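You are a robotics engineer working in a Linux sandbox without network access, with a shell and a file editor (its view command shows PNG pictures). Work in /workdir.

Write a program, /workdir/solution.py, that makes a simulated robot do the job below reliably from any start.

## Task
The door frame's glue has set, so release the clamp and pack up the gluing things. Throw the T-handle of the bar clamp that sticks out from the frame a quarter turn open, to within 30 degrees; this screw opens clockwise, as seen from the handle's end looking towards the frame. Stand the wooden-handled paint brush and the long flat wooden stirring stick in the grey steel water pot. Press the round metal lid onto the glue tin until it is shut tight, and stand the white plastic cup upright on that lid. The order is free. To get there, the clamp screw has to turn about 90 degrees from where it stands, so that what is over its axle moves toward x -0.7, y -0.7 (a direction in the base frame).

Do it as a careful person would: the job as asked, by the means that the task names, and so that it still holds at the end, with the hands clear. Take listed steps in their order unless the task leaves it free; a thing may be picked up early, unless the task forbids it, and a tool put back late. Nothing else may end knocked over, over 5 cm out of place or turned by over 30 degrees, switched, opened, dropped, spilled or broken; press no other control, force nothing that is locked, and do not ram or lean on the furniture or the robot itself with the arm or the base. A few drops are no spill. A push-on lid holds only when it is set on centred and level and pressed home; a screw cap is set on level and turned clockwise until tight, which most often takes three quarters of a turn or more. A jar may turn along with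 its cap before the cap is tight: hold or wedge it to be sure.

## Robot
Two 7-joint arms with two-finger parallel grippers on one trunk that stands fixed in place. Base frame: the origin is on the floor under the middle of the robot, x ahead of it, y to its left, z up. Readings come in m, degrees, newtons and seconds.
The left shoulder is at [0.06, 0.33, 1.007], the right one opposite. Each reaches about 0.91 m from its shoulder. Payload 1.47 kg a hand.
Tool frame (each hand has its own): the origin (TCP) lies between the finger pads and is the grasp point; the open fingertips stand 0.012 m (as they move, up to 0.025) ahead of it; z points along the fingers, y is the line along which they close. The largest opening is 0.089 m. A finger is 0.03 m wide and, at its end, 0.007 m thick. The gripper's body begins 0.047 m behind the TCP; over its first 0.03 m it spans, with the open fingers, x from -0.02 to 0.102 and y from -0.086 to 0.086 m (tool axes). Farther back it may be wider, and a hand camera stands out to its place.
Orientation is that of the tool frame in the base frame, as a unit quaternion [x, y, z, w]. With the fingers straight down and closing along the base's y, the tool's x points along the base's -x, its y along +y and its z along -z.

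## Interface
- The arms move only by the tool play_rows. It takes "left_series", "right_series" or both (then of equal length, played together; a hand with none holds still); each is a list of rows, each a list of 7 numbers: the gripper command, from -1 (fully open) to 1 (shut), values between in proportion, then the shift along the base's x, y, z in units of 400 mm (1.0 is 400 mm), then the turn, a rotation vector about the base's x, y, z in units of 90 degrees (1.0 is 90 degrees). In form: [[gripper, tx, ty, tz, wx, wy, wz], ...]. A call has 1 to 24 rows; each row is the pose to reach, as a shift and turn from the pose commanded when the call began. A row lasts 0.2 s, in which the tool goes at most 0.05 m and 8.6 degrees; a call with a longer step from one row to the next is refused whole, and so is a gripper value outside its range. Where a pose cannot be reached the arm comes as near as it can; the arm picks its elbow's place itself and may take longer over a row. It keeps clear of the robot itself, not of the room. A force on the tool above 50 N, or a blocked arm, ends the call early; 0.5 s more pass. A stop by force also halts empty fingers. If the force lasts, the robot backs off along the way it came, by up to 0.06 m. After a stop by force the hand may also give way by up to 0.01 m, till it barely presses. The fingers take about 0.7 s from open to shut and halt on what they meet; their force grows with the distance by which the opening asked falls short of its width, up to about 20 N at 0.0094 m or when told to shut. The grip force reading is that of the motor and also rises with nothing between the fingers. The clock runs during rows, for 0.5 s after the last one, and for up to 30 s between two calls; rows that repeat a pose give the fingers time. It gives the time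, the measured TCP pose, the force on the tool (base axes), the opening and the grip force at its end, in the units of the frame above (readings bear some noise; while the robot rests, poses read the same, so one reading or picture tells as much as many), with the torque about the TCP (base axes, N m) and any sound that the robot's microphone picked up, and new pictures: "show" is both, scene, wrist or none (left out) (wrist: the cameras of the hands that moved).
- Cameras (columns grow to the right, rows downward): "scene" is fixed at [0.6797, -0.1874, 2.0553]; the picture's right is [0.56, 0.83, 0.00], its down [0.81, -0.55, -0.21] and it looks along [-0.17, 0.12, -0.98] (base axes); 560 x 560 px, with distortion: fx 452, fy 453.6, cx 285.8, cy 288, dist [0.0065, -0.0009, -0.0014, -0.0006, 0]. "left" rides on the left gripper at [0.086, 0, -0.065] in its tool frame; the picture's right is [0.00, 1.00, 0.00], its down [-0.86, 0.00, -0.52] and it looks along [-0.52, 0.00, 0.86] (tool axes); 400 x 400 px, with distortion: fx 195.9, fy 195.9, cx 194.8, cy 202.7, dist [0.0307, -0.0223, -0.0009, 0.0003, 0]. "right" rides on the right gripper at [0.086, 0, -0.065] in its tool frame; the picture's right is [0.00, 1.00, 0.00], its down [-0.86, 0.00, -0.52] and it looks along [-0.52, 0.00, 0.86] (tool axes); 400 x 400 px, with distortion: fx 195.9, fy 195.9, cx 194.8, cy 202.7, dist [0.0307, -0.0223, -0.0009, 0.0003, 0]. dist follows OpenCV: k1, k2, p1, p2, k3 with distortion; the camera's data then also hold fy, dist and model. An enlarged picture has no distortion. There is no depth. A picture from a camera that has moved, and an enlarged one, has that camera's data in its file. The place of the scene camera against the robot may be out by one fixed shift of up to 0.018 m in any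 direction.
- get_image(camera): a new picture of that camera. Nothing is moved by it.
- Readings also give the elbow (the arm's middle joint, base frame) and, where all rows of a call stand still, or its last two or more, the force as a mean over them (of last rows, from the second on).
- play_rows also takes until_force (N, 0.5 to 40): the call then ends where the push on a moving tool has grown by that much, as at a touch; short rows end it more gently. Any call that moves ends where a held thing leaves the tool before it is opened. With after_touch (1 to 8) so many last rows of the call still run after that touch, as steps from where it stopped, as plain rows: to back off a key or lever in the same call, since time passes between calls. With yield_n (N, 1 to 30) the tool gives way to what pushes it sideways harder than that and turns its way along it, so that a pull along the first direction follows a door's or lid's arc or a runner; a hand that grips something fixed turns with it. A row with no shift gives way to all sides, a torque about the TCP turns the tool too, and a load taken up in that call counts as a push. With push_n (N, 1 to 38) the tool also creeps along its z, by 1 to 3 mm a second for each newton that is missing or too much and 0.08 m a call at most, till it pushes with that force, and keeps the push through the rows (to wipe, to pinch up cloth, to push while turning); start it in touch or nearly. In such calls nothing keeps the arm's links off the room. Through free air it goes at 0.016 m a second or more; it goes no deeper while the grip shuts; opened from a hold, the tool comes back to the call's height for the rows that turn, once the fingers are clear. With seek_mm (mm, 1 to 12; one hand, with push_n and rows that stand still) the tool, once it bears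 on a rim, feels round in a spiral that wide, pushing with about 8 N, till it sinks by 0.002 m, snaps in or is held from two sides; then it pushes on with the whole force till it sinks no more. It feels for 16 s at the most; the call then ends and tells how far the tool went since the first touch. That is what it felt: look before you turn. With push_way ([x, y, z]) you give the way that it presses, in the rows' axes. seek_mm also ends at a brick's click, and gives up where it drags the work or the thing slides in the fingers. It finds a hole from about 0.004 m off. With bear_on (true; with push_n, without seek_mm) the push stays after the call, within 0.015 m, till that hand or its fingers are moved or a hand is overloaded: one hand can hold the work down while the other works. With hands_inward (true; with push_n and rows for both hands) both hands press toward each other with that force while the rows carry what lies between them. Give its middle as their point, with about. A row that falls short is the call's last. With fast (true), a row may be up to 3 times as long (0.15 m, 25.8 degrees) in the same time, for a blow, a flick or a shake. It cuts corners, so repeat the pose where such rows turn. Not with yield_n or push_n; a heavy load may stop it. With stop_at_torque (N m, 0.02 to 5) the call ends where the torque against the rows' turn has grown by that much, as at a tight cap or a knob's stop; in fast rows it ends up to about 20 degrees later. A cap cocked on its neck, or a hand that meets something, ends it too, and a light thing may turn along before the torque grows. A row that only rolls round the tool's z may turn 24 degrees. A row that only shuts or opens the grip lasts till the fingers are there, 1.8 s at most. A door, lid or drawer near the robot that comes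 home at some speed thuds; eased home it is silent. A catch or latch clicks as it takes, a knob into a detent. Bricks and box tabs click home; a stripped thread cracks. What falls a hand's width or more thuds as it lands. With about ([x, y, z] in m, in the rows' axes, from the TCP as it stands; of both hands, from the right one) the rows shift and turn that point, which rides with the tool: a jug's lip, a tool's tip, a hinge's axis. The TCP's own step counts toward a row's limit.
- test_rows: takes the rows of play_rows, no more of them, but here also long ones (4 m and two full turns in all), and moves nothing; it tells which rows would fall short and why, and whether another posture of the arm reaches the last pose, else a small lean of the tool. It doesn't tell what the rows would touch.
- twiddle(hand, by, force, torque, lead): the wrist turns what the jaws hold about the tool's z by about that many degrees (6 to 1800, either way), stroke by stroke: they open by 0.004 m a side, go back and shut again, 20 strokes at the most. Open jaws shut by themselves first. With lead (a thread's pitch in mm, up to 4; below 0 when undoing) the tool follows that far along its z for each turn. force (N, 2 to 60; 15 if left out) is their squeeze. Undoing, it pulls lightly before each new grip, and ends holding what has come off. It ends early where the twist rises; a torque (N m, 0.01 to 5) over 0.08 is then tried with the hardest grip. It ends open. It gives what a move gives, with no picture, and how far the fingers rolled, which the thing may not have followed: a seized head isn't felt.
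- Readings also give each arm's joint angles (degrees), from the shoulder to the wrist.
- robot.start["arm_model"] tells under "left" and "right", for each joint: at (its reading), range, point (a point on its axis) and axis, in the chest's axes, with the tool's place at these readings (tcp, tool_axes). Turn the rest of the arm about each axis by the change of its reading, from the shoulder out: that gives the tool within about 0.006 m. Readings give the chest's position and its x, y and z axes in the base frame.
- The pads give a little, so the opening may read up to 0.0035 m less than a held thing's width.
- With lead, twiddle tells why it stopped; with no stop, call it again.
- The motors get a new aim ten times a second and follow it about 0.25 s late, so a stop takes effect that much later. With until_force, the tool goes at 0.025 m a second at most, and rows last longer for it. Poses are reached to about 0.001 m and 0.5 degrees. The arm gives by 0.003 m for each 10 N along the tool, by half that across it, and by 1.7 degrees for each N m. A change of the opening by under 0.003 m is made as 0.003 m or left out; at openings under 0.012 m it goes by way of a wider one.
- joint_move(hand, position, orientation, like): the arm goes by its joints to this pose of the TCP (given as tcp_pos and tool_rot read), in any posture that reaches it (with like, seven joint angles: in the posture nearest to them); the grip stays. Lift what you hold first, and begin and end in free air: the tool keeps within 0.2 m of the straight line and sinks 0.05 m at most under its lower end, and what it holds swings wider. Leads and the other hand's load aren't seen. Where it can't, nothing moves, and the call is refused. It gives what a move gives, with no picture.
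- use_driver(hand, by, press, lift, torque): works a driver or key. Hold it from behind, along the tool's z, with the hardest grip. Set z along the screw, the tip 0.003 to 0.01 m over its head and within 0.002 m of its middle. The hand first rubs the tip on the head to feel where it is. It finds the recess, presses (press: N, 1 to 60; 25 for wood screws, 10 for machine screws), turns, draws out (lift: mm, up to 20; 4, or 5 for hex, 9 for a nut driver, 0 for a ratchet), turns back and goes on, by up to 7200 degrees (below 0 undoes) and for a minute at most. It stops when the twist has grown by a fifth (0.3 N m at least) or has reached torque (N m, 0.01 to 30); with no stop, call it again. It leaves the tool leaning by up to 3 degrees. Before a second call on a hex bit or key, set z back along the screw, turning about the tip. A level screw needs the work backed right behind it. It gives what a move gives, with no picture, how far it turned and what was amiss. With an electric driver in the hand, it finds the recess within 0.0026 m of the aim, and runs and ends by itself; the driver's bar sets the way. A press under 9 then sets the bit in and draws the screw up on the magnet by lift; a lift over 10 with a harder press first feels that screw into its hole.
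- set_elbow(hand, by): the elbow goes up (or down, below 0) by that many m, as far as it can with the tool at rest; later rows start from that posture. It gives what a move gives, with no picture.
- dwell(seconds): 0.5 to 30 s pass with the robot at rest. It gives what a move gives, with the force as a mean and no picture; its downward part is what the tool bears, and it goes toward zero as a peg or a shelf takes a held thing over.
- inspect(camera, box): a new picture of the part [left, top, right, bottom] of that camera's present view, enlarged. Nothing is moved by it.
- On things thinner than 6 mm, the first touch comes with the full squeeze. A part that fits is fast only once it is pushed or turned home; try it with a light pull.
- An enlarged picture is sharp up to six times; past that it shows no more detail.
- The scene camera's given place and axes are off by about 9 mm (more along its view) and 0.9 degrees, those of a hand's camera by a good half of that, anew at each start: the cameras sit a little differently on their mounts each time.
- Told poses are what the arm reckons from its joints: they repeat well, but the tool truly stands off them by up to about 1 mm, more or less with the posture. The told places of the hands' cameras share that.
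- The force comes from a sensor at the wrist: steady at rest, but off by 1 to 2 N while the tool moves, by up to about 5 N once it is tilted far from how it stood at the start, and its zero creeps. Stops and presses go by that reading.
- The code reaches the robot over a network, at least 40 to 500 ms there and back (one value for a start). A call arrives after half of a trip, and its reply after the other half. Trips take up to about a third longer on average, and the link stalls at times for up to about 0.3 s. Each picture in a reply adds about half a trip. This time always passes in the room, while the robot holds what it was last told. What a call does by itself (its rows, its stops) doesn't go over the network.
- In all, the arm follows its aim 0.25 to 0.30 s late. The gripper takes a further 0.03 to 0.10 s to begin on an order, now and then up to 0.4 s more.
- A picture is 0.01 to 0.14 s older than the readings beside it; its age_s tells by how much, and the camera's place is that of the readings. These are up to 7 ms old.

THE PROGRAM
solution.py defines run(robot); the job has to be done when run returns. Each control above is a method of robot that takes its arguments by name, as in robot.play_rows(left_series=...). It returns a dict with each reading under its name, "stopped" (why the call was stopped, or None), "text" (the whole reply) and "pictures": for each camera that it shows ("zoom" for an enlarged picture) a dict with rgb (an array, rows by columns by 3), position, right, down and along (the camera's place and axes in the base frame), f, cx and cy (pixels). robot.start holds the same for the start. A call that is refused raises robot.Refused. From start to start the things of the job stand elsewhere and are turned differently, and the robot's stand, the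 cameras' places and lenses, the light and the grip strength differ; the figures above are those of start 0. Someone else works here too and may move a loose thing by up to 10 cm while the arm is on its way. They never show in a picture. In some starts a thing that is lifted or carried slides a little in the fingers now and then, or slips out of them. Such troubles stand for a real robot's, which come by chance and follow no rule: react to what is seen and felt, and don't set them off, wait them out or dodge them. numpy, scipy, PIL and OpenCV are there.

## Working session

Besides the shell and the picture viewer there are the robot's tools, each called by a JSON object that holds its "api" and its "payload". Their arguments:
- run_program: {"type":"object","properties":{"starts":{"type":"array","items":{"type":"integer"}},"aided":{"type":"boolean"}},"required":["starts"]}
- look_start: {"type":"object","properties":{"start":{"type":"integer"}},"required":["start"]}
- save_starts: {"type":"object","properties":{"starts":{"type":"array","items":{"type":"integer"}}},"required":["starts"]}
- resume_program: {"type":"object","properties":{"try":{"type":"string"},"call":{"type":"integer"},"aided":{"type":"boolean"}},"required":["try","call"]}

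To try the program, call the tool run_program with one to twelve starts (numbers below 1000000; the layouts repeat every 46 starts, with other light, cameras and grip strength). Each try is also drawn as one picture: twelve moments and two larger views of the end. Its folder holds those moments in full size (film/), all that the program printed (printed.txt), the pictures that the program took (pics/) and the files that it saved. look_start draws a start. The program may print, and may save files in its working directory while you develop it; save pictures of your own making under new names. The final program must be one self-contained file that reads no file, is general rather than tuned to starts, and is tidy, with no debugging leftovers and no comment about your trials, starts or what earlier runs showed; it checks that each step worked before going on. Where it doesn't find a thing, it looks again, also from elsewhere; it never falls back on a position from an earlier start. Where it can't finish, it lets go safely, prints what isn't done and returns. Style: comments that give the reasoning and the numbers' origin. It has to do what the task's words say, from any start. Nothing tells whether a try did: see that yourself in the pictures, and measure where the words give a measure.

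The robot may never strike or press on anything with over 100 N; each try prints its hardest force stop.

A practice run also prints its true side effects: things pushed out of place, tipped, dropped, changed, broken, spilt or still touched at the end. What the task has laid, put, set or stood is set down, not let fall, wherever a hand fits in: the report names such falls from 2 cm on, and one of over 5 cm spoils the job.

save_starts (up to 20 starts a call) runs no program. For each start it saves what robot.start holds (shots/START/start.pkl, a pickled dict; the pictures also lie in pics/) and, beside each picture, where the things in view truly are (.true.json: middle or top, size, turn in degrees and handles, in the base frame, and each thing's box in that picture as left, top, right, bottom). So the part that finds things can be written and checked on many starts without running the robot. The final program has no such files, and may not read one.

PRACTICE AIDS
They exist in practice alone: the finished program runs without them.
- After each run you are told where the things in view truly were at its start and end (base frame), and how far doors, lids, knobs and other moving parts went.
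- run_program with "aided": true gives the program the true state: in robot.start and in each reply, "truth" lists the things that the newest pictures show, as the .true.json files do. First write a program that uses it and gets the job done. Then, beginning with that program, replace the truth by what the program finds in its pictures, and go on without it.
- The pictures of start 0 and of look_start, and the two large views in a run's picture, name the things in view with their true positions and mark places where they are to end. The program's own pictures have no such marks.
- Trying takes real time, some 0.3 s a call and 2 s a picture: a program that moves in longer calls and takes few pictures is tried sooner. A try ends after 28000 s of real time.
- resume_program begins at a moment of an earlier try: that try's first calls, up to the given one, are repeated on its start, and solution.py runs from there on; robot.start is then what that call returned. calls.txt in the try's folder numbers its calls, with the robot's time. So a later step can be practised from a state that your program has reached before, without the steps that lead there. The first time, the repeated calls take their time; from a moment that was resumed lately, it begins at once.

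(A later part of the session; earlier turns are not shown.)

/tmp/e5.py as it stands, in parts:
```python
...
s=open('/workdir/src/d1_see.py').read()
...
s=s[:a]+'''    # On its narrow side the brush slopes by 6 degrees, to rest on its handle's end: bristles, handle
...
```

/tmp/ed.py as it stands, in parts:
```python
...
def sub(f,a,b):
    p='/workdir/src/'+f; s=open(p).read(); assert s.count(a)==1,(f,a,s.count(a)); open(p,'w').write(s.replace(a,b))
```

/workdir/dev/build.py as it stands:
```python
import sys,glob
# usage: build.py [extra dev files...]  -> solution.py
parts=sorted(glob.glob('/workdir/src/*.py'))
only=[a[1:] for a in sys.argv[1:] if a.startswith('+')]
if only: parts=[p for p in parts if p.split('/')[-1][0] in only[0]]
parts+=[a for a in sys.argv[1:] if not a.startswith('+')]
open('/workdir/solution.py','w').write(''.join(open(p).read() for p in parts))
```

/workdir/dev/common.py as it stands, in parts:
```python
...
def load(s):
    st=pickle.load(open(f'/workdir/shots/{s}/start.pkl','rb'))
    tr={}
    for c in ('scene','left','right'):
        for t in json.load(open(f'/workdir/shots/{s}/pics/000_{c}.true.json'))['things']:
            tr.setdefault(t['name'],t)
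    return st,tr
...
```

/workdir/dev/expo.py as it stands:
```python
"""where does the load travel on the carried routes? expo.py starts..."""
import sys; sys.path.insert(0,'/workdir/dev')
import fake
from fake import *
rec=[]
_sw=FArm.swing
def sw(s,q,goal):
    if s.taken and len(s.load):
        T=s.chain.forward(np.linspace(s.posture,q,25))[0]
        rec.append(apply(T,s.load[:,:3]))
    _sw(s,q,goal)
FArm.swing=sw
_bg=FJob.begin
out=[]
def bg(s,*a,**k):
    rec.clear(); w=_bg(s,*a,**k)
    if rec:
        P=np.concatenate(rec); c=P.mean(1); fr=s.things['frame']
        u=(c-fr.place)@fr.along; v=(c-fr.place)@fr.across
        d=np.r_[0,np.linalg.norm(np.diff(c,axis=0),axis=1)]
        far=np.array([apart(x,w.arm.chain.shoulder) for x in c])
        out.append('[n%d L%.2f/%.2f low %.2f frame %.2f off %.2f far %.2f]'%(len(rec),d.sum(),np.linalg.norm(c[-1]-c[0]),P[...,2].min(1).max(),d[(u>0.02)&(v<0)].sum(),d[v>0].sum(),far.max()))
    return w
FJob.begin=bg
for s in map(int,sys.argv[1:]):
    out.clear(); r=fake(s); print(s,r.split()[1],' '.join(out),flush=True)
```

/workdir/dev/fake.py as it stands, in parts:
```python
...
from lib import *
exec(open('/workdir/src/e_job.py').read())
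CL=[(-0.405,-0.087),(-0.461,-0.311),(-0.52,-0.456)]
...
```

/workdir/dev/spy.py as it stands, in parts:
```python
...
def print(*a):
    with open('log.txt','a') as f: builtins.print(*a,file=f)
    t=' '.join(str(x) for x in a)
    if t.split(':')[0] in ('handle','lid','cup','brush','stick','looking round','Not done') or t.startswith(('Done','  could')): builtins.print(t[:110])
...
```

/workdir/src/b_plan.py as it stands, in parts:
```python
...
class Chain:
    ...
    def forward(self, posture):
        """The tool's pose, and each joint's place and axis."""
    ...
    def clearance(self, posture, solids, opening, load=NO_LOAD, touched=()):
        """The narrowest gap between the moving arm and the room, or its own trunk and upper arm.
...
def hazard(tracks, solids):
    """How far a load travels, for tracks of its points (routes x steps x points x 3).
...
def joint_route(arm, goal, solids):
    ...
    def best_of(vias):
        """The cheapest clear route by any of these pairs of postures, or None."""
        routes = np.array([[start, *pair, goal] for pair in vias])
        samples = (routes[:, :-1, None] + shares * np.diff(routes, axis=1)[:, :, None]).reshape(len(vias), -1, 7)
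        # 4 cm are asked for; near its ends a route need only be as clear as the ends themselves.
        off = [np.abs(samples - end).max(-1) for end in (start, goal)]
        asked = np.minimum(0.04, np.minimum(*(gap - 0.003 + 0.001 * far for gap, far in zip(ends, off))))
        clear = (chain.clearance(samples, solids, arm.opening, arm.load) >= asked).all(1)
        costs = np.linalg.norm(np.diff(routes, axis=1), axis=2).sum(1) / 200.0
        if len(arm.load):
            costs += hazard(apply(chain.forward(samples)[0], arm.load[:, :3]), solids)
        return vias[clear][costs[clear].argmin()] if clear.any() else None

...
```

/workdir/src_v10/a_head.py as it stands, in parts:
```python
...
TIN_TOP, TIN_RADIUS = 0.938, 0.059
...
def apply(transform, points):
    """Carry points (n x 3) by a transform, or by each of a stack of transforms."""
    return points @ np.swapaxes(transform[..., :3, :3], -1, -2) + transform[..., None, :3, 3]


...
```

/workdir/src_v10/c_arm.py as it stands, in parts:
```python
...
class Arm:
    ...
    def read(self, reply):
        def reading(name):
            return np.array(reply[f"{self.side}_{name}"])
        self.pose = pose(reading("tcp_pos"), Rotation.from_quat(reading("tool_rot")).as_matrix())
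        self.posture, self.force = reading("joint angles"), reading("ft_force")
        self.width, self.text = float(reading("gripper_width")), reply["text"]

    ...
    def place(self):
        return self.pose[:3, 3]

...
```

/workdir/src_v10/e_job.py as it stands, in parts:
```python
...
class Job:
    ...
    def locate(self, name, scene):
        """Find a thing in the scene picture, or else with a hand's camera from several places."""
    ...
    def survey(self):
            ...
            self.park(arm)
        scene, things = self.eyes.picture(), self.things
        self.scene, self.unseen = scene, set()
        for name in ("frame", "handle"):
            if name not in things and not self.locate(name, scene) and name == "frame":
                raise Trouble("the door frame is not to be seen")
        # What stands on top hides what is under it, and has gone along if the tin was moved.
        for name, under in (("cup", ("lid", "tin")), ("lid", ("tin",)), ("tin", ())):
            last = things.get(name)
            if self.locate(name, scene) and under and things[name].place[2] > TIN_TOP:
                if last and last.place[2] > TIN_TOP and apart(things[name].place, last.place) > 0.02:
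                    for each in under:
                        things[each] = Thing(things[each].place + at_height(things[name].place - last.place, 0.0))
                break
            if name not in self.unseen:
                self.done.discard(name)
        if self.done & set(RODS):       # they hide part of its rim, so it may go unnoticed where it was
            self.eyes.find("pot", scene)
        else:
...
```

```bash
cd /workdir && python3 - <<'EOF'
exec(open('/tmp/ed.py').read())
sub('b_plan.py','''        clear = (chain.clearance(samples, solids, arm.opening, arm.load) >= asked).all(1)
        costs = np.linalg.norm(np.diff(routes, axis=1), axis=2).sum(1) / 200.0
        if len(arm.load):
            costs += hazard(apply(chain.forward(samples)[0], arm.load[:, :3]), solids)
''','''        gaps = chain.clearance(samples, solids, arm.opening, arm.load)
        clear, costs = (gaps >= asked).all(1), np.linalg.norm(np.diff(routes, axis=1), axis=2).sum(1) / 200.0
        if len(arm.load):       # it may hang a little otherwise than is thought, so twice that gap is welcome
            costs += hazard(apply(chain.forward(samples)[0], arm.load[:, :3]), solids)
            costs += 30.0 * np.maximum(0.08 - gaps, 0).mean(1)
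''')
EOF
export OMP_NUM_THREADS=1 OPENBLAS_NUM_THREADS=1
(timeout 550 python3 dev/expo.py $(seq 0 2 45) > /tmp/e0.txt 2>&1 & timeout 550 python3 dev/expo.py $(seq 1 2 45) > /tmp/e1.txt 2>&1; wait); sort -n /tmp/e0.txt /tmp/e1.txt | sed 's/0\././g; s/frame/fr/g' > /tmp/expo2.txt
python3 - <<'EOF'
import re,numpy as np
for k in range(3):
    t=open('/tmp/expo%d.txt'%k).read()
    a=np.array(re.findall(r'L([\d.]+)/([\d.]+) low ([\d.]+) fr ([\d.]+) off ([\d.]+) far ([\d.]+)',t),float)
    print(t.count(' ok '),len(a),a.mean(0).round(3),a.max(0))
EOF
python3 dev/build.py dev/spy.py
```

```text
46 99 [0.53  0.287 1.046 0.029 0.011 0.653] [1.54 0.55 1.32 0.8  0.46 0.9 ]
46 99 [0.385 0.287 0.975 0.    0.001 0.644] [0.95 0.55 1.18 0.   0.04 0.9 ]
46 99 [0.398 0.287 0.977 0.    0.001 0.647] [0.99 0.55 1.16 0.   0.04 0.9 ]
```

{"api": "run_program", "payload": {"starts": [460,461,462,464,471,472,474,478,480,485,486,492], "aided": true}}

```text
start 460: the program ran to its end; ended at 498 s after 308 calls; force stops 0; side effects: none; picture: runs/048_start460/film.png
truly, at the start (base frame, m): clamp screw middle [0.495, 0.322, 0.824], turned to -0.0 degrees (shut -5400.0, open 1980.0); paint brush middle [0.546, -0.461, 0.808], turned -53.0 degrees; brush water pot middle [0.38, -0.27, 0.847], turned -37.0 degrees; glue tin middle [0.551, -0.158, 0.869], turned 52.0 degrees; stirring stick middle [0.785, -0.437, 0.804], turned 176.0 degrees; glue cup middle [0.773, -0.154, 0.838], turned 52.0 degrees; tin lid middle [0.665, -0.085, 0.847], turned 45.0 degrees; tape measure middle [0.354, -0.396, 0.833], turned 85.0 degrees
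truly, at the end (base frame, m): clamp screw middle [0.496, 0.321, 0.824], turned to 89.8 degrees (shut -5400.0, open 1980.0); paint brush middle [0.381, -0.292, 0.908], turned 92.0 degrees; brush water pot middle [0.38, -0.271, 0.847], turned -37.0 degrees; glue tin middle [0.551, -0.158, 0.869], turned 52.0 degrees; stirring stick middle [0.418, -0.285, 0.943], turned -41.0 degrees; glue cup middle [0.552, -0.159, 0.98], turned 52.0 degrees; tin lid middle [0.551, -0.158, 0.938], turned 44.0 degrees
truly, parts that move: clamp screw turns from -5400 (shut) to 1980 (open) degrees: -0 at the start, -0 to 89.8 on the way, 89.8 at the end; clamp jaw slides from -60 (shut) to 22 (open) mm: -0 at the start, -0 to 1 on the way, 1 at the end

start 461: the program ran to its end; ended at 346 s after 262 calls; force stops 0; side effects: none; picture: runs/048_start461/film.png
truly, at the start (base frame, m): clamp screw middle [0.53, 0.286, 0.824], turned to -0.0 degrees (shut -5400.0, open 1980.0); paint brush middle [0.751, -0.521, 0.808], turned -58.0 degrees; brush water pot middle [0.492, -0.481, 0.847], turned 39.0 degrees; glue tin middle [0.573, -0.248, 0.869], turned 45.0 degrees; stirring stick middle [0.811, -0.353, 0.804], turned 135.0 degrees; glue cup middle [0.807, -0.195, 0.838], turned 103.0 degrees; tin lid middle [0.7, -0.12, 0.847], turned 45.0 degrees; tape measure middle [0.389, -0.431, 0.833], turned 85.0 degrees
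truly, at the end (base frame, m): clamp screw middle [0.531, 0.286, 0.824], turned to 91.1 degrees (shut -5400.0, open 1980.0); paint brush middle [0.496, -0.5, 0.909], turned 101.0 degrees; brush water pot middle [0.492, -0.481, 0.847], turned 39.0 degrees; glue tin middle [0.573, -0.248, 0.869], turned 45.0 degrees; stirring stick middle [0.53, -0.489, 0.944], turned -35.0 degrees; glue cup middle [0.573, -0.246, 0.98], turned 103.0 degrees; tin lid middle [0.573, -0.248, 0.938], turned 48.0 degrees
truly, parts that move: clamp screw turns from -5400 (shut) to 1980 (open) degrees: -0 at the start, -0 to 91.1 on the way, 91.1 at the end; clamp jaw slides from -60 (shut) to 22 (open) mm: -0 at the start, -0 to 1 on the way, 1 at the end

start 462: the program ran to its end; ended at 351 s after 283 calls; force stops 0; side effects: none; picture: runs/048_start462/film.png
truly, at the start (base frame, m): clamp screw middle [0.627, -0.172, 0.824], turned to -0.0 degrees (shut -5400.0, open 1980.0); paint brush middle [0.171, -0.775, 0.808], turned -26.0 degrees; brush water pot middle [0.12, -0.543, 0.847], turned -24.0 degrees; glue tin middle [0.284, -0.523, 0.869], turned -36.0 degrees; stirring stick middle [0.37, -0.8, 0.804], turned 90.0 degrees; glue cup middle [0.499, -0.873, 0.838], turned 10.0 degrees; tin lid middle [0.46, -0.58, 0.847], turned 0.0 degrees; clamp jaw middle [0.626, -0.433, 0.784], slid to -0.0 (shut -0.06, open 0.022)
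truly, at the end (base frame, m): clamp screw middle [0.627, -0.173, 0.824], turned to 90.1 degrees (shut -5400.0, open 1980.0); paint brush middle [0.106, -0.528, 0.908], turned -45.0 degrees; brush water pot middle [0.12, -0.543, 0.847], turned -24.0 degrees; glue tin middle [0.284, -0.523, 0.869], turned -37.0 degrees; stirring stick middle [0.083, -0.557, 0.944], turned 179.0 degrees; glue cup middle [0.284, -0.524, 0.98], turned 11.0 degrees; tin lid middle [0.284, -0.523, 0.938], turned -21.0 degrees; tape measure middle [0.02, -0.58, 0.833], turned 40.0 degrees; cotton rag middle [-0.198, -0.638, 0.801], its own corners [[-0.297, -0.773, 0.801], [-0.063, -0.729, 0.801], [-0.103, -0.511, 0.801], [-0.336, -0.555, 0.801]], 100% lying open; red pencil middle [-0.033, -0.787, 0.803], turned 70.0 degrees
truly, parts that move: clamp screw turns from -5400 (shut) to 1980 (open) degrees: -0 at the start, -0 to 90.1 on the way, 90.1 at the end; clamp jaw slides from -60 (shut) to 22 (open) mm: -0 at the start, -0 to 1 on the way, 1 at the end

start 464: the program ran to its end; ended at 424 s after 332 calls; force stops 0; side effects: none; picture: runs/048_start464/film.png
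truly, at the start (base frame, m): clamp screw middle [0.495, 0.322, 0.824], turned to -0.0 degrees (shut -5400.0, open 1980.0); paint brush middle [0.6, -0.434, 0.808], turned 151.0 degrees; brush water pot middle [0.395, -0.264, 0.847], turned -46.0 degrees; glue tin middle [0.597, -0.221, 0.869], turned 58.0 degrees; stirring stick middle [0.849, -0.404, 0.804], turned 96.0 degrees; glue cup middle [0.802, -0.193, 0.838], turned 131.0 degrees; tin lid middle [0.665, -0.085, 0.847], turned 45.0 degrees; tape measure middle [0.354, -0.396, 0.833], turned 85.0 degrees
truly, at the end (base frame, m): clamp screw middle [0.496, 0.321, 0.824], turned to 90.1 degrees (shut -5400.0, open 1980.0); paint brush middle [0.392, -0.285, 0.908], turned 83.0 degrees; brush water pot middle [0.395, -0.264, 0.847], turned -45.0 degrees; glue tin middle [0.597, -0.221, 0.869], turned 58.0 degrees; stirring stick middle [0.43, -0.285, 0.943], turned -50.0 degrees; glue cup middle [0.597, -0.219, 0.98], turned 134.0 degrees; tin lid middle [0.597, -0.221, 0.938], turned 43.0 degrees
truly, parts that move: clamp screw turns from -5400 (shut) to 1980 (open) degrees: -0 at the start, -0 to 90.1 on the way, 90.1 at the end; clamp jaw slides from -60 (shut) to 22 (open) mm: -0 at the start, -0 to 1 on the way, 1 at the end
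brush: the stick is not where it was
brush: right arm: stopped in row 5 (right hand): the held thing left the tool; the commanded pose is now the m

start 471: the program ran to its end; ended at 446 s after 332 calls; force stops 0; side effects: none; picture: runs/048_start471/film.png
truly, at the start (base frame, m): clamp screw middle [0.495, 0.251, 0.824], turned to -0.0 degrees (shut -5400.0, open 1980.0); paint brush middle [0.634, -0.493, 0.808], turned 96.0 degrees; brush water pot middle [0.423, -0.395, 0.847], turned 71.0 degrees; glue tin middle [0.529, -0.323, 0.869], turned -142.0 degrees; stirring stick middle [0.791, -0.422, 0.804], turned -32.0 degrees; glue cup middle [0.884, -0.348, 0.838], turned 57.0 degrees; tin lid middle [0.665, -0.156, 0.847], turned 45.0 degrees; tape measure middle [0.354, -0.467, 0.833], turned 85.0 degrees
truly, at the end (base frame, m): clamp screw middle [0.496, 0.25, 0.824], turned to 87.3 degrees (shut -5400.0, open 1980.0); paint brush middle [0.425, -0.416, 0.908], turned 97.0 degrees; brush water pot middle [0.423, -0.395, 0.847], turned 71.0 degrees; glue tin middle [0.529, -0.322, 0.869], turned -142.0 degrees; stirring stick middle [0.427, -0.416, 0.948], turned 101.0 degrees; glue cup middle [0.552, -0.339, 0.98], turned 17.0 degrees; tin lid middle [0.529, -0.322, 0.938], turned 46.0 degrees
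truly, parts that move: clamp screw turns from -5400 (shut) to 1980 (open) degrees: -0 at the start, -0 to 87.3 on the way, 87.3 at the end; clamp jaw slides from -60 (shut) to 22 (open) mm: -0 at the start, -0 to 1 on the way, 1 at the end
cup: the cup does not yet stand on the middle of the lid

start 472: the program ran to its end; ended at 492 s after 338 calls; force stops 0; side effects: none; picture: runs/048_start472/film.png
truly, at the start (base frame, m): clamp screw middle [0.495, 0.322, 0.824], turned to -0.0 degrees (shut -5400.0, open 1980.0); paint brush middle [0.716, -0.381, 0.808], turned 149.0 degrees; brush water pot middle [0.55, -0.468, 0.847], turned 120.0 degrees; glue tin middle [0.467, -0.236, 0.869], turned -138.0 degrees; stirring stick middle [0.757, -0.304, 0.804], turned 135.0 degrees; glue cup middle [0.79, -0.173, 0.838], turned -39.0 degrees; tin lid middle [0.665, -0.085, 0.847], turned 45.0 degrees; tape measure middle [0.354, -0.396, 0.833], turned 85.0 degrees
truly, at the end (base frame, m): clamp screw middle [0.496, 0.321, 0.824], turned to 90.5 degrees (shut -5400.0, open 1980.0); paint brush middle [0.548, -0.488, 0.909], turned 85.0 degrees; brush water pot middle [0.55, -0.468, 0.847], turned 120.0 degrees; glue tin middle [0.467, -0.235, 0.869], turned -138.0 degrees; stirring stick middle [0.586, -0.486, 0.944], turned -47.0 degrees; glue cup middle [0.468, -0.235, 0.98], turned -38.0 degrees; tin lid middle [0.467, -0.235, 0.938], turned 47.0 degrees
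truly, parts that move: clamp screw turns from -5400 (shut) to 1980 (open) degrees: -0 at the start, -0 to 90.5 on the way, 90.5 at the end; clamp jaw slides from -60 (shut) to 22 (open) mm: -0 at the start, -0 to 1 on the way, 1 at the end
stick: right arm: stopped in row 5 (right hand): the held thing left the tool; the commanded pose is now the m

start 474: the program ran to its end; ended at 442 s after 318 calls; force stops 0; side effects: none; picture: runs/048_start474/film.png
truly, at the start (base frame, m): clamp screw middle [0.53, 0.357, 0.824], turned to -0.0 degrees (shut -5400.0, open 1980.0); paint brush middle [0.636, -0.334, 0.808], turned 57.0 degrees; brush water pot middle [0.484, -0.323, 0.847], turned 41.0 degrees; glue tin middle [0.573, -0.177, 0.869], turned 45.0 degrees; stirring stick middle [0.809, -0.306, 0.804], turned -147.0 degrees; glue cup middle [0.812, -0.148, 0.838], turned -140.0 degrees; tin lid middle [0.7, -0.05, 0.847], turned 45.0 degrees; tape measure middle [0.389, -0.361, 0.833], turned 85.0 degrees
truly, at the end (base frame, m): clamp screw middle [0.531, 0.356, 0.824], turned to 90.2 degrees (shut -5400.0, open 1980.0); paint brush middle [0.494, -0.342, 0.908], turned 118.0 degrees; brush water pot middle [0.484, -0.323, 0.847], turned 40.0 degrees; glue tin middle [0.573, -0.177, 0.869], turned 45.0 degrees; stirring stick middle [0.524, -0.32, 0.943], turned -16.0 degrees; glue cup middle [0.574, -0.175, 0.98], turned -140.0 degrees; tin lid middle [0.573, -0.177, 0.938], turned 45.0 degrees
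truly, parts that move: clamp screw turns from -5400 (shut) to 1980 (open) degrees: -0 at the start, -0 to 90.2 on the way, 90.2 at the end; clamp jaw slides from -60 (shut) to 22 (open) mm: -0 at the start, -0 to 1 on the way, 1 at the end
brush: right arm: stopped in row 5 (right hand): the held thing left the tool; the commanded pose is now the m

start 478: the program ran to its end; ended at 313 s after 271 calls; force stops 0; side effects: none; picture: runs/048_start478/film.png
truly, at the start (base frame, m): clamp screw middle [0.627, -0.122, 0.824], turned to -0.0 degrees (shut -5400.0, open 1980.0); paint brush middle [0.093, -0.714, 0.808], turned -55.0 degrees; brush water pot middle [0.149, -0.484, 0.847], turned 107.0 degrees; glue tin middle [0.28, -0.53, 0.869], turned 0.0 degrees; stirring stick middle [0.302, -0.945, 0.804], turned 171.0 degrees; glue cup middle [0.452, -0.814, 0.838], turned -22.0 degrees; tin lid middle [0.46, -0.53, 0.847], turned 0.0 degrees; clamp jaw middle [0.626, -0.383, 0.784], slid to -0.0 (shut -0.06, open 0.022)
truly, at the end (base frame, m): clamp screw middle [0.627, -0.123, 0.824], turned to 89.5 degrees (shut -5400.0, open 1980.0); paint brush middle [0.152, -0.463, 0.908], turned -99.0 degrees; brush water pot middle [0.149, -0.484, 0.847], turned 106.0 degrees; glue tin middle [0.28, -0.53, 0.869], turned 0.0 degrees; stirring stick middle [0.115, -0.462, 0.943], turned 127.0 degrees; glue cup middle [0.281, -0.53, 0.98], turned 7.0 degrees; tin lid middle [0.28, -0.53, 0.938], turned -16.0 degrees; tape measure middle [0.02, -0.53, 0.833], turned 40.0 degrees; red pencil middle [-0.033, -0.737, 0.803], turned 70.0 degrees; cotton rag middle [-0.198, -0.588, 0.801], its own corners [[-0.297, -0.723, 0.801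], [-0.063, -0.679, 0.801], [-0.103, -0.461, 0.801], [-0.336, -0.505, 0.801]], 100% lying open
truly, parts that move: clamp screw turns from -5400 (shut) to 1980 (open) degrees: -0 at the start, -0 to 89.5 on the way, 89.5 at the end; clamp jaw slides from -60 (shut) to 22 (open) mm: -0 at the start, -0 to 1 on the way, 1 at the end

start 480: the program ran to its end; ended at 435 s after 329 calls; force stops 0; side effects: none; picture: runs/048_start480/film.png
truly, at the start (base frame, m): clamp screw middle [0.495, 0.322, 0.824], turned to -0.0 degrees (shut -5400.0, open 1980.0); paint brush middle [0.625, -0.414, 0.808], turned 172.0 degrees; brush water pot middle [0.407, -0.303, 0.847], turned -6.0 degrees; glue tin middle [0.544, -0.189, 0.869], turned -137.0 degrees; stirring stick middle [0.757, -0.304, 0.804], turned 135.0 degrees; glue cup middle [0.848, -0.28, 0.838], turned -2.0 degrees; tin lid middle [0.665, -0.085, 0.847], turned 45.0 degrees; tape measure middle [0.354, -0.396, 0.833], turned 85.0 degrees
truly, at the end (base frame, m): clamp screw middle [0.496, 0.321, 0.824], turned to 88.4 degrees (shut -5400.0, open 1980.0); paint brush middle [0.409, -0.325, 0.908], turned 96.0 degrees; brush water pot middle [0.407, -0.304, 0.847], turned -6.0 degrees; glue tin middle [0.544, -0.189, 0.869], turned -137.0 degrees; stirring stick middle [0.445, -0.316, 0.943], turned -36.0 degrees; glue cup middle [0.543, -0.186, 0.98], turned 0.0 degrees; tin lid middle [0.544, -0.189, 0.938], turned 45.0 degrees
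truly, parts that move: clamp screw turns from -5400 (shut) to 1980 (open) degrees: -0 at the start, -0 to 88.4 on the way, 88.4 at the end; clamp jaw slides from -60 (shut) to 22 (open) mm: -0 at the start, -0 to 1 on the way, 1 at the end
brush: right arm: stopped in row 5 (right hand): the held thing left the tool; the commanded pose is now the m

start 485: the program ran to its end; ended at 334 s after 274 calls; force stops 0; side effects: none; picture: runs/048_start485/film.png
truly, at the start (base frame, m): clamp screw middle [0.577, -0.172, 0.824], turned to -0.0 degrees (shut -5400.0, open 1980.0); paint brush middle [0.059, -0.739, 0.808], turned 57.0 degrees; brush water pot middle [0.067, -0.54, 0.847], turned -13.0 degrees; glue tin middle [0.257, -0.633, 0.869], turned 8.0 degrees; stirring stick middle [0.263, -0.915, 0.804], turned 65.0 degrees; glue cup middle [0.412, -0.854, 0.838], turned 1.0 degrees; tin lid middle [0.41, -0.58, 0.847], turned 0.0 degrees; clamp jaw middle [0.576, -0.433, 0.784], slid to -0.0 (shut -0.06, open 0.022)
truly, at the end (base frame, m): clamp screw middle [0.577, -0.173, 0.824], turned to 90.2 degrees (shut -5400.0, open 1980.0); paint brush middle [0.066, -0.52, 0.908], turned -86.0 degrees; brush water pot middle [0.067, -0.54, 0.847], turned -13.0 degrees; glue tin middle [0.257, -0.633, 0.869], turned 8.0 degrees; stirring stick middle [0.03, -0.526, 0.944], turned 137.0 degrees; glue cup middle [0.257, -0.633, 0.98], turned 1.0 degrees; tin lid middle [0.257, -0.633, 0.938], turned -18.0 degrees; tape measure middle [-0.03, -0.58, 0.833], turned 40.0 degrees; red pencil middle [-0.083, -0.787, 0.803], turned 70.0 degrees; cotton rag middle [-0.248, -0.638, 0.801], its own corners [[-0.347, -0.773, 0.801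], [-0.113, -0.729, 0.801], [-0.153, -0.511, 0.801], [-0.386, -0.555, 0.801]], 100% lying open
truly, parts that move: clamp screw turns from -5400 (shut) to 1980 (open) degrees: -0 at the start, -0 to 90.2 on the way, 90.2 at the end; clamp jaw slides from -60 (shut) to 22 (open) mm: -0 at the start, -0 to 1 on the way, 1 at the end

start 486: the program ran to its end; ended at 357 s after 275 calls; force stops 0; side effects: none; picture: runs/048_start486/film.png
truly, at the start (base frame, m): clamp screw middle [0.495, 0.322, 0.824], turned to -0.0 degrees (shut -5400.0, open 1980.0); paint brush middle [0.539, -0.533, 0.808], turned -34.0 degrees; brush water pot middle [0.397, -0.285, 0.847], turned -60.0 degrees; glue tin middle [0.545, -0.158, 0.869], turned -125.0 degrees; stirring stick middle [0.827, -0.455, 0.804], turned -177.0 degrees; glue cup middle [0.769, -0.241, 0.838], turned -106.0 degrees; tin lid middle [0.665, -0.085, 0.847], turned 45.0 degrees; tape measure middle [0.354, -0.396, 0.833], turned 85.0 degrees; clamp jaw middle [0.678, 0.137, 0.784], slid to -0.0 (shut -0.06, open 0.022)
truly, at the end (base frame, m): clamp screw middle [0.496, 0.321, 0.824], turned to 89.4 degrees (shut -5400.0, open 1980.0); paint brush middle [0.398, -0.306, 0.908], turned 94.0 degrees; brush water pot middle [0.397, -0.285, 0.847], turned -60.0 degrees; glue tin middle [0.545, -0.158, 0.869], turned -125.0 degrees; stirring stick middle [0.435, -0.298, 0.943], turned -39.0 degrees; glue cup middle [0.545, -0.161, 0.98], turned -103.0 degrees; tin lid middle [0.545, -0.158, 0.938], turned 46.0 degrees
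truly, parts that move: clamp screw turns from -5400 (shut) to 1980 (open) degrees: -0 at the start, -0 to 89.4 on the way, 89.4 at the end; clamp jaw slides from -60 (shut) to 22 (open) mm: -0 at the start, -0 to 1 on the way, 1 at the end

start 492: the program ran to its end; ended at 402 s after 300 calls; force stops 0; side effects: none; picture: runs/048_start492/film.png
truly, at the start (base frame, m): clamp screw middle [0.495, 0.322, 0.824], turned to -0.0 degrees (shut -5400.0, open 1980.0); paint brush middle [0.503, -0.173, 0.808], turned -2.0 degrees; brush water pot middle [0.514, -0.418, 0.847], turned -96.0 degrees; glue tin middle [0.65, -0.284, 0.869], turned -121.0 degrees; stirring stick middle [0.813, -0.444, 0.804], turned -69.0 degrees; glue cup middle [0.812, -0.193, 0.838], turned 78.0 degrees; tin lid middle [0.665, -0.085, 0.847], turned 45.0 degrees; tape measure middle [0.354, -0.396, 0.833], turned 85.0 degrees
truly, at the end (base frame, m): clamp screw middle [0.496, 0.321, 0.824], turned to 92.5 degrees (shut -5400.0, open 1980.0); paint brush middle [0.524, -0.435, 0.909], turned 122.0 degrees; brush water pot middle [0.514, -0.418, 0.847], turned -96.0 degrees; glue tin middle [0.65, -0.284, 0.869], turned -121.0 degrees; stirring stick middle [0.554, -0.408, 0.941], turned 177.0 degrees; glue cup middle [0.65, -0.282, 0.98], turned 78.0 degrees; tin lid middle [0.65, -0.284, 0.938], turned 44.0 degrees
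truly, parts that move: clamp screw turns from -5400 (shut) to 1980 (open) degrees: -0 at the start, -0 to 92.5 on the way, 92.5 at the end; clamp jaw slides from -60 (shut) to 22 (open) mm: -0 at the start, -0 to 1 on the way, 1 at the end
```

```bash
cd /workdir && cp solution_v10.py solution.py; grep -n "" runs/048_start471/log.txt | awk '/cup/ || /survey/ || /begin/ || /lid/ || /tin/' | sed -n 45,100p | cut -c1-220; grep -h "REFUSED\|fall short" runs/048_*/log.txt | cut -c1-200 | sed 's/#[0-9]*//' | cut -c1-60 | sort | uniq -c | sort -rn | head; grep -h "begin side" runs/048_*/log.txt | awk '{print $NF}' | sort -n | uniq -c | tail -8
```

```text
65:  #126(125) MOVED tin lid [ 0.5   -0.293  0.941] -> [ 0.529 -0.322  0.94 ] rel [-0.011  0.     0.029] -> [-0.003  0.001  0.028] tilt 0 yaw 46.0 w 0.0205
66:    #128 right lid err -0.8 -0.4 2.0 az 0.0 s 0.72
67:    begin side  right (140,) 0.05 off 10
68:    #131 right lid err -0.9 -0.2 2.0 az 0.0 s 0.70
69:    #133 right lid err -1.1 0.1 2.0 az 0.0 s 0.70
72:    #151 scene cup err -1.2 -0.3 0.0 az 0.0 s 0.77
73:    #152 scene lid err -0.0 -0.3 0.0 az 0.0 s 0.85
77:survey ['handle', 'lid'] []
78:    begin side  right (0, 35, 0) 1.24 off 1
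79:    #162 right cup err -0.2 -0.4 0.0 az 0.0 s 0.58
80:  #163(162) MOVED glue cup [ 0.884 -0.348  0.838] -> [ 0.944 -0.425  0.838] rel [-0.017 -0.001  0.156] -> [0.032 0.077 0.13 ] tilt 0 yaw 58.0 w 0.0889
81:    #164 right cup err -1.2 0.7 0.0 az 0.0 s 0.62
82:    begin side  right (0, 55, 0) 6.0 off 1
83:    #168 right cup err -1.1 -0.4 0.0 az 0.0 s 0.57
84:    #170 right cup err -1.3 -0.4 0.0 az 0.0 s 0.63
85:    begin side  right Thing(place=array([ 0.529 , -0.3223,  1.017 ]), azimuth=320, state='') 0.6 off 12
86:    #190 right cup err -23.3 17.0 0.0 az -40.0 s 0.62 WRONG
87:cup: the cup does not yet stand on the middle of the lid
88:    #196 scene cup err -0.1 0.4 0.0 az -40.0 s 0.72
92:survey ['handle', 'lid'] []
93:    begin side  right (0, 35, 0) 0.76 off 0
94:    #206 right cup err 0.1 -0.2 0.0 az -40.0 s 0.57
95:    #210 right cup not seen
96:    #212 scene cup err -0.0 0.5 0.0 az -40.0 s 0.68
97:    #221 scene lid not seen
98:    #228 right cup err -0.1 -0.2 0.0 az 0.0 s 0.54
99:    #233 scene cup err 0.2 0.3 0.0 az 0.0 s 0.73
103:survey ['cup', 'handle', 'lid'] []
104:    begin side  right (1, -0.06, 0.028, 15) 1.48 off 1
108:    begin side  right 100 0.59 off 8
113:    #282 scene cup err 0.2 0.3 0.0 az 0.0 s 0.73
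117:survey ['brush', 'cup', 'handle', 'lid'] []
118:    begin side  right (1, -0.07, 0.02, 0) 2.62 off 0
122:    begin side  right 100 1.04 off 8
126:    #329 scene cup err 0.2 0.3 0.0 az 0.0 s 0.73
130:survey ['brush', 'cup', 'handle', 'lid', 'stick'] []
      4    joint_move REFUSED it found no way there; nothing moved
      2    test_rows ['right hand would fall short: row 5, 6, 7, 8, 
      2    test_rows ['right hand would fall short: row 11, 12 (row 
      2 9
      6 10
      2 11
      1 12
      1 13
      3 14
      3 15
      2 18
```

```bash
cd /workdir && sed -n 84,103p runs/048_start471/log.txt | cut -c1-250; ls runs/048_start471/L1[7-9]* runs/048_start471/L2[0-3]*; python3 - <<'EOF'
import pickle,glob,numpy as np
for f in sorted(glob.glob('/workdir/runs/048_start471/L*.pkl')):
    n=int(f.split('/L')[1][:3])
    if 168<=n<=236:
        d=pickle.load(open(f,'rb')); c=d['all']['glue cup']
        print(f.split('/')[-1],'true',c['centre'],c.get('tilt'),'cup',d['things']['cup'][0].round(3),'lid',d['things']['lid'][0].round(3),'tool',d['tool'][:3,3].round(3),d['width'])
EOF
```

```text
    #170 right cup err -1.3 -0.4 0.0 az 0.0 s 0.63
    begin side  right Thing(place=array([ 0.529 , -0.3223,  1.017 ]), azimuth=320, state='') 0.6 off 12
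    #190 right cup err -23.3 17.0 0.0 az -40.0 s 0.62 WRONG
cup: the cup does not yet stand on the middle of the lid
    #196 scene cup err -0.1 0.4 0.0 az -40.0 s 0.72
    #199 scene pot err -0.1 -0.0 0.0 az 0.0 s 0.79
    #200 scene brush err -0.5 0.4 0.0 az 0.3 s 0.84
    #201 scene stick err 2.8 -0.4 0.0 az 0.0 s 0.91
survey ['handle', 'lid'] []
    begin side  right (0, 35, 0) 0.76 off 0
    #206 right cup err 0.1 -0.2 0.0 az -40.0 s 0.57
    #210 right cup not seen
    #212 scene cup err -0.0 0.5 0.0 az -40.0 s 0.68
    #221 scene lid not seen
    #228 right cup err -0.1 -0.2 0.0 az 0.0 s 0.54
    #233 scene cup err 0.2 0.3 0.0 az 0.0 s 0.73
    #236 scene pot err -0.1 -0.0 0.0 az 0.0 s 0.79
    #237 scene brush err -0.5 0.4 0.0 az 0.3 s 0.84
    #238 scene stick err 2.5 -0.5 0.0 az 0.0 s 0.92
survey ['cup', 'handle', 'lid'] []
runs/048_start471/L170_right_picture_look.pkl
runs/048_start471/L175_scene_picture_moved.pkl
runs/048_start471/L176_sceneZ_enlarge_moved.pkl
runs/048_start471/L189_right_picture_look.pkl
runs/048_start471/L190_rightZ_enlarge_confirm.pkl
runs/048_start471/L195_scene_picture_survey.pkl
runs/048_start471/L196_sceneZ_enlarge_confirm.pkl
runs/048_start471/L197_sceneZ_enlarge_confirm.pkl
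runs/048_start471/L198_sceneZ_enlarge_confirm.pkl
runs/048_start471/L199_sceneZ_enlarge_confirm.pkl
runs/048_start471/L200_sceneZ_enlarge_confirm.pkl
runs/048_start471/L201_sceneZ_enlarge_confirm.pkl
runs/048_start471/L205_right_picture_look.pkl
runs/048_start471/L206_rightZ_enlarge_confirm.pkl
runs/048_start471/L208_right_picture_look.pkl
runs/048_start471/L209_rightZ_enlarge_confirm.pkl
runs/048_start471/L210_rightZ_enlarge_confirm.pkl
runs/048_start471/L211_scene_picture_look.pkl
runs/048_start471/L212_sceneZ_enlarge_confirm.pkl
runs/048_start471/L217_scene_picture_moved.pkl
runs/048_start471/L218_sceneZ_enlarge_moved.pkl
runs/048_start471/L219_sceneZ_enlarge_confirm.pkl
runs/048_start471/L220_sceneZ_enlarge_confirm.pkl
runs/048_start471/L221_sceneZ_enlarge_confirm.pkl
runs/048_start471/L227_right_picture_look.pkl
runs/048_start471/L228_rightZ_enlarge_confirm.pkl
runs/048_start471/L232_scene_picture_survey.pkl
runs/048_start471/L233_sceneZ_enlarge_confirm.pkl
runs/048_start471/L234_sceneZ_enlarge_confirm.pkl
runs/048_start471/L235_sceneZ_enlarge_confirm.pkl
runs/048_start471/L236_sceneZ_enlarge_confirm.pkl
runs/048_start471/L237_sceneZ_enlarge_confirm.pkl
runs/048_start471/L238_sceneZ_enlarge_confirm.pkl
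L168_right_picture_look.pkl true [0.944, -0.425, 0.838] 0 cup [ 0.943 -0.424  0.875] lid [ 0.529 -0.322  0.942] tool [ 0.83  -0.424  0.948] 0.0889
L170_right_picture_look.pkl true [0.944, -0.425, 0.838] 0 cup [ 0.943 -0.425  0.875] lid [ 0.529 -0.322  0.942] tool [ 0.878 -0.425  0.913] 0.0889
L175_scene_picture_moved.pkl true [0.945, -0.425, 0.867] 0 cup [ 0.943 -0.425  0.875] lid [ 0.529 -0.322  0.942] tool [ 0.936 -0.425  0.903] 0.0752
L176_sceneZ_enlarge_moved.pkl true [0.945, -0.425, 0.867] 0 cup [ 0.943 -0.425  0.875] lid [ 0.529 -0.322  0.942] tool [ 0.936 -0.425  0.903] 0.0752
L189_right_picture_look.pkl true [0.53, -0.323, 0.98] 0 cup [ 0.529 -0.322  1.017] lid [ 0.529 -0.322  0.942] tool [ 0.473 -0.275  1.063] 0.0889
L190_rightZ_enlarge_confirm.pkl true [0.53, -0.323, 0.98] 0 cup [ 0.529 -0.322  1.017] lid [ 0.529 -0.322  0.942] tool [ 0.473 -0.275  1.063] 0.0889
L195_scene_picture_survey.pkl true [0.53, -0.323, 0.98] 0 cup [ 0.507 -0.306  1.017] lid [ 0.529 -0.322  0.942] tool [-0.034 -0.588  1.167] 0.0889
L196_sceneZ_enlarge_confirm.pkl true [0.53, -0.323, 0.98] 0 cup [ 0.507 -0.306  1.017] lid [ 0.529 -0.322  0.942] tool [-0.034 -0.588  1.167] 0.0889
L197_sceneZ_enlarge_confirm.pkl true [0.53, -0.323, 0.98] 0 cup [ 0.53  -0.323  1.017] lid [ 0.552 -0.339  0.942] tool [-0.034 -0.588  1.167] 0.0889
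L198_sceneZ_enlarge_confirm.pkl true [0.53, -0.323, 0.98] 0 cup [ 0.53  -0.323  1.017] lid [ 0.552 -0.339  0.942] tool [-0.034 -0.588  1.167] 0.0889
L199_sceneZ_enlarge_confirm.pkl true [0.53, -0.323, 0.98] 0 cup [ 0.53  -0.323  1.017] lid [ 0.552 -0.339  0.942] tool [-0.034 -0.588  1.167] 0.0889
L200_sceneZ_enlarge_confirm.pkl true [0.53, -0.323, 0.98] 0 cup [ 0.53  -0.323  1.017] lid [ 0.552 -0.339  0.942] tool [-0.034 -0.588  1.167] 0.0889
L201_sceneZ_enlarge_confirm.pkl true [0.53, -0.323, 0.98] 0 cup [ 0.53  -0.323  1.017] lid [ 0.552 -0.339  0.942] tool [-0.034 -0.588  1.167] 0.0889
L205_right_picture_look.pkl true [0.53, -0.323, 0.98] 0 cup [ 0.53  -0.323  1.017] lid [ 0.552 -0.339  0.942] tool [ 0.455 -0.322  1.118] 0.0889
L206_rightZ_enlarge_confirm.pkl true [0.53, -0.323, 0.98] 0 cup [ 0.53  -0.323  1.017] lid [ 0.552 -0.339  0.942] tool [ 0.455 -0.322  1.118] 0.0889
L208_right_picture_look.pkl true [0.53, -0.323, 0.98] 0 cup [ 0.53  -0.323  1.017] lid [ 0.552 -0.339  0.942] tool [ 0.49  -0.324  1.068] 0.0889
L209_rightZ_enlarge_confirm.pkl true [0.53, -0.323, 0.98] 0 cup [ 0.53  -0.323  1.017] lid [ 0.552 -0.339  0.942] tool [ 0.49  -0.324  1.068] 0.0889
L210_rightZ_enlarge_confirm.pkl true [0.53, -0.323, 0.98] 0 cup [ 0.53  -0.323  1.017] lid [ 0.552 -0.339  0.942] tool [ 0.49  -0.324  1.068] 0.0889
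L211_scene_picture_look.pkl true [0.53, -0.323, 0.98] 0 cup [ 0.53  -0.323  1.017] lid [ 0.552 -0.339  0.942] tool [ 0.49  -0.324  1.068] 0.0889
L212_sceneZ_enlarge_confirm.pkl true [0.53, -0.323, 0.98] 0 cup [ 0.53  -0.323  1.017] lid [ 0.552 -0.339  0.942] tool [ 0.49  -0.324  1.068] 0.0889
L217_scene_picture_moved.pkl true [0.53, -0.322, 1.008] 0 cup [ 0.53  -0.323  1.017] lid [ 0.552 -0.339  0.942] tool [ 0.53  -0.322  1.041] 0.0752
L218_sceneZ_enlarge_moved.pkl true [0.53, -0.322, 1.008] 0 cup [ 0.53  -0.323  1.017] lid [ 0.552 -0.339  0.942] tool [ 0.53  -0.322  1.041] 0.0752
L219_sceneZ_enlarge_confirm.pkl true [0.53, -0.322, 1.008] 0 cup [ 0.53  -0.323  1.017] lid [ 0.552 -0.339  0.942] tool [ 0.53  -0.322  1.041] 0.0752
L220_sceneZ_enlarge_confirm.pkl true [0.53, -0.322, 1.008] 0 cup [ 0.53  -0.323  1.017] lid [ 0.552 -0.339  0.942] tool [ 0.53  -0.322  1.041] 0.0752
L221_sceneZ_enlarge_confirm.pkl true [0.53, -0.322, 1.008] 0 cup [ 0.53  -0.323  1.017] lid [ 0.552 -0.339  0.942] tool [ 0.53  -0.322  1.041] 0.0752
L227_right_picture_look.pkl true [0.552, -0.339, 0.98] 0 cup [ 0.552 -0.339  1.017] lid [ 0.552 -0.339  0.942] tool [ 0.507 -0.338  1.078] 0.0889
L228_rightZ_enlarge_confirm.pkl true [0.552, -0.339, 0.98] 0 cup [ 0.552 -0.339  1.017] lid [ 0.552 -0.339  0.942] tool [ 0.507 -0.338  1.078] 0.0889
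L232_scene_picture_survey.pkl true [0.552, -0.339, 0.98] 0 cup [ 0.552 -0.339  1.017] lid [ 0.552 -0.339  0.942] tool [-0.034 -0.588  1.167] 0.0889
L233_sceneZ_enlarge_confirm.pkl true [0.552, -0.339, 0.98] 0 cup [ 0.552 -0.339  1.017] lid [ 0.552 -0.339  0.942] tool [-0.034 -0.588  1.167] 0.0889
L234_sceneZ_enlarge_confirm.pkl true [0.552, -0.339, 0.98] 0 cup [ 0.552 -0.339  1.017] lid [ 0.552 -0.339  0.942] tool [-0.034 -0.588  1.167] 0.0889
L235_sceneZ_enlarge_confirm.pkl true [0.552, -0.339, 0.98] 0 cup [ 0.552 -0.339  1.017] lid [ 0.552 -0.339  0.942] tool [-0.034 -0.588  1.167] 0.0889
L236_sceneZ_enlarge_confirm.pkl true [0.552, -0.339, 0.98] 0 cup [ 0.552 -0.339  1.017] lid [ 0.552 -0.339  0.942] tool [-0.034 -0.588  1.167] 0.0889
```

```bash
cd /workdir && python3 - <<'EOF'
import pickle,numpy as np,cv2
t=[]
for n in ['L189_right_picture_look','L190_rightZ_enlarge_confirm','L208_right_picture_look','L227_right_picture_look']:
    d=pickle.load(open('/workdir/runs/048_start471/%s.pkl'%n,'rb')); t.append(np.ascontiguousarray(np.array(d['pic']['rgb'])[...,::-1]))
cv2.imwrite('/workdir/viz/a.png',np.hstack(t))
EOF
```

```text
(no output)
```

View /workdir/viz/a.png

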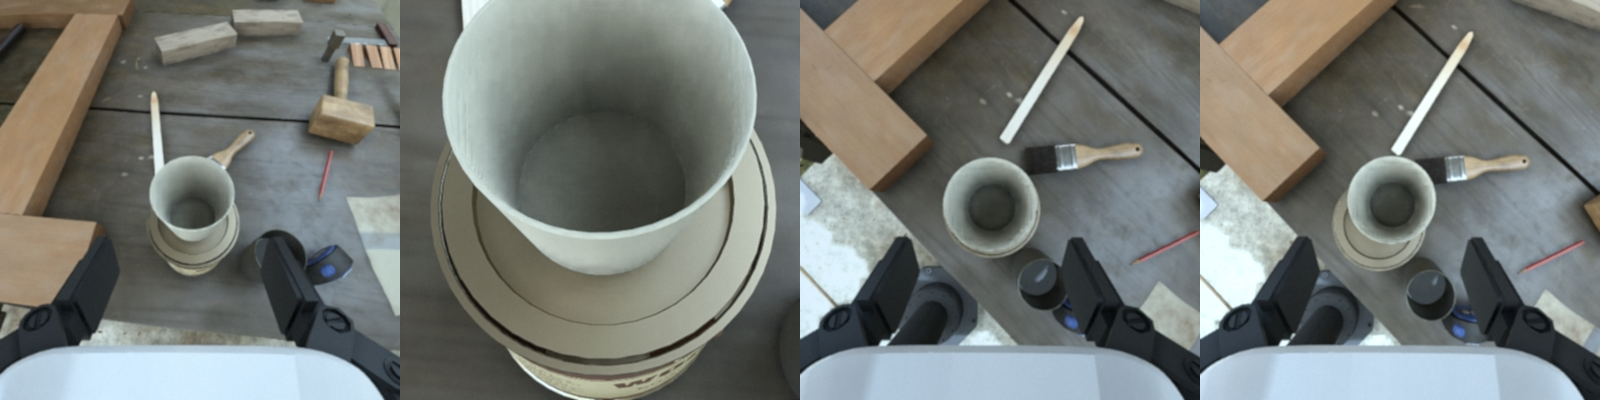

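```bash
cd /workdir && python3 - <<'EOF'
exec(open('/tmp/ed.py').read())
sub('e_job.py','''            last = things.get(name)
            if self.locate(name, scene) and under and things[name].place[2] > TIN_TOP:
''','''            # A cup that is not yet seen to stand right tells nothing of that: it may be set down amiss.
            last = things.get(name) if name == "lid" or name in self.done else None
            if self.locate(name, scene) and under and things[name].place[2] > TIN_TOP:
''')
EOF
grep -n -B12 -A6 "not where it was" runs/048_start464/log.txt | cut -c1-230; grep -h "WRONG" runs/04[1-8]_*/log.txt | cut -c1-100 | head -20
```

```text
83-    #178 scene cup err 0.8 -0.6 0.0 az 0.0 s 0.90
84-    #179 scene pot err -0.8 0.4 0.0 az 0.0 s 1.00
85-    #180 scene brush err 1.6 -0.2 0.0 az 0.2 s 0.86
86-    #181 scene stick err 2.3 2.1 0.0 az -0.2 s 0.95
87-survey ['cup', 'handle', 'lid'] []
88-stroke stick
89-    begin side  right (7, -90, 30) 4.12 off 1
90-    #186 right stick err 0.9 1.0 0.0 az -0.3 s 0.98
91-    #188 right stick err 0.9 -0.6 0.0 az -0.2 s 0.85
92-  #190(189) MOVED stirring stick [ 0.849 -0.404  0.804] -> [ 0.904 -0.41   0.804] rel [-0.046  0.001  0.043] -> [0.014 0.012 0.047] tilt 0 yaw 95.0 w 0.0203
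93-    #194 right stick not seen
94-    #198 scene stick not seen
95:brush: the stick is not where it was
96-    #204 scene cup err 0.8 -0.6 0.0 az 0.0 s 0.89
97-    #205 scene pot err -0.8 0.4 0.0 az 0.0 s 1.00
98-    #206 scene brush err 1.6 -0.3 0.0 az 0.2 s 0.86
99-    #207 scene stick err 1.9 2.3 0.0 az 0.2 s 0.96
100-survey ['cup', 'handle', 'lid'] []
101-stroke stick
    #232 right stick err 12.0 1.4 0.0 az -0.4 s 0.80 WRONG
    #234 right stick err 12.1 1.3 0.0 az -0.4 s 0.78 WRONG
    #190 right cup err -23.3 17.0 0.0 az -40.0 s 0.62 WRONG
```

```bash
cd /workdir && cat dev/drop.py
```

```text
# dev only: lets a carried rod fall now and then, to see where it lands and whether it is found again
_left={'brush':4,'stick':3}; _now=[None]; _rng=[None]
_pick=Job.pick_rod
def _p(s,name,styles):
    if _rng[0] is None: _rng[0]=np.random.default_rng(int(s.things['pot'].place[0]*1e5))
    r=_pick(s,name,styles)
    if _left[name]>0: _now[0]=[name,int(_rng[0].integers(1,14))]
    return r
Job.pick_rod=_p
_play=Arm.play
def _pl(s,poses,retries=3,**o):
    if _now[0] and s.taken and not o:
        name,k=_now[0]
        if k<len(poses) and k<20:
            _now[0]=None; _left[name]-=1; chunk=poses[:k+3]; rows=s.rows(chunk); key=s.side+'_series'
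            for r in rows[key][k:]: r[0]=-0.2
            rep=s.robot.play_rows(**rows); s.read(rep); s.aim=s.pose; s.taken_=s.taken
            t=s.taken; s.taken=None; s.grip(0.05); s.grip(0.0); s.taken=t
            tr=s.robot.raw.get('paint brush' if name=='brush' else 'stirring stick')
            print('DROP',name,'hand',s.place.round(2),'->',tr['centre'],tr['tilt'],tr['yaw'])
            raise Trouble('test drop')
        _now[0][1]=max(k-len(poses),0)
    elif not s.taken: _now[0]=None
    return _play(s,poses,retries,**o)
Arm.play=_pl
```

```bash
cd /workdir && sed -e "s/_left={'brush':4,'stick':3}/_left={'brush':2,'stick':2}/; s/integers(1,14)/integers(4,24)/" dev/drop.py > dev/drop2.py && python3 dev/build.py dev/spy.py dev/drop2.py
```

```text
(no output)
```

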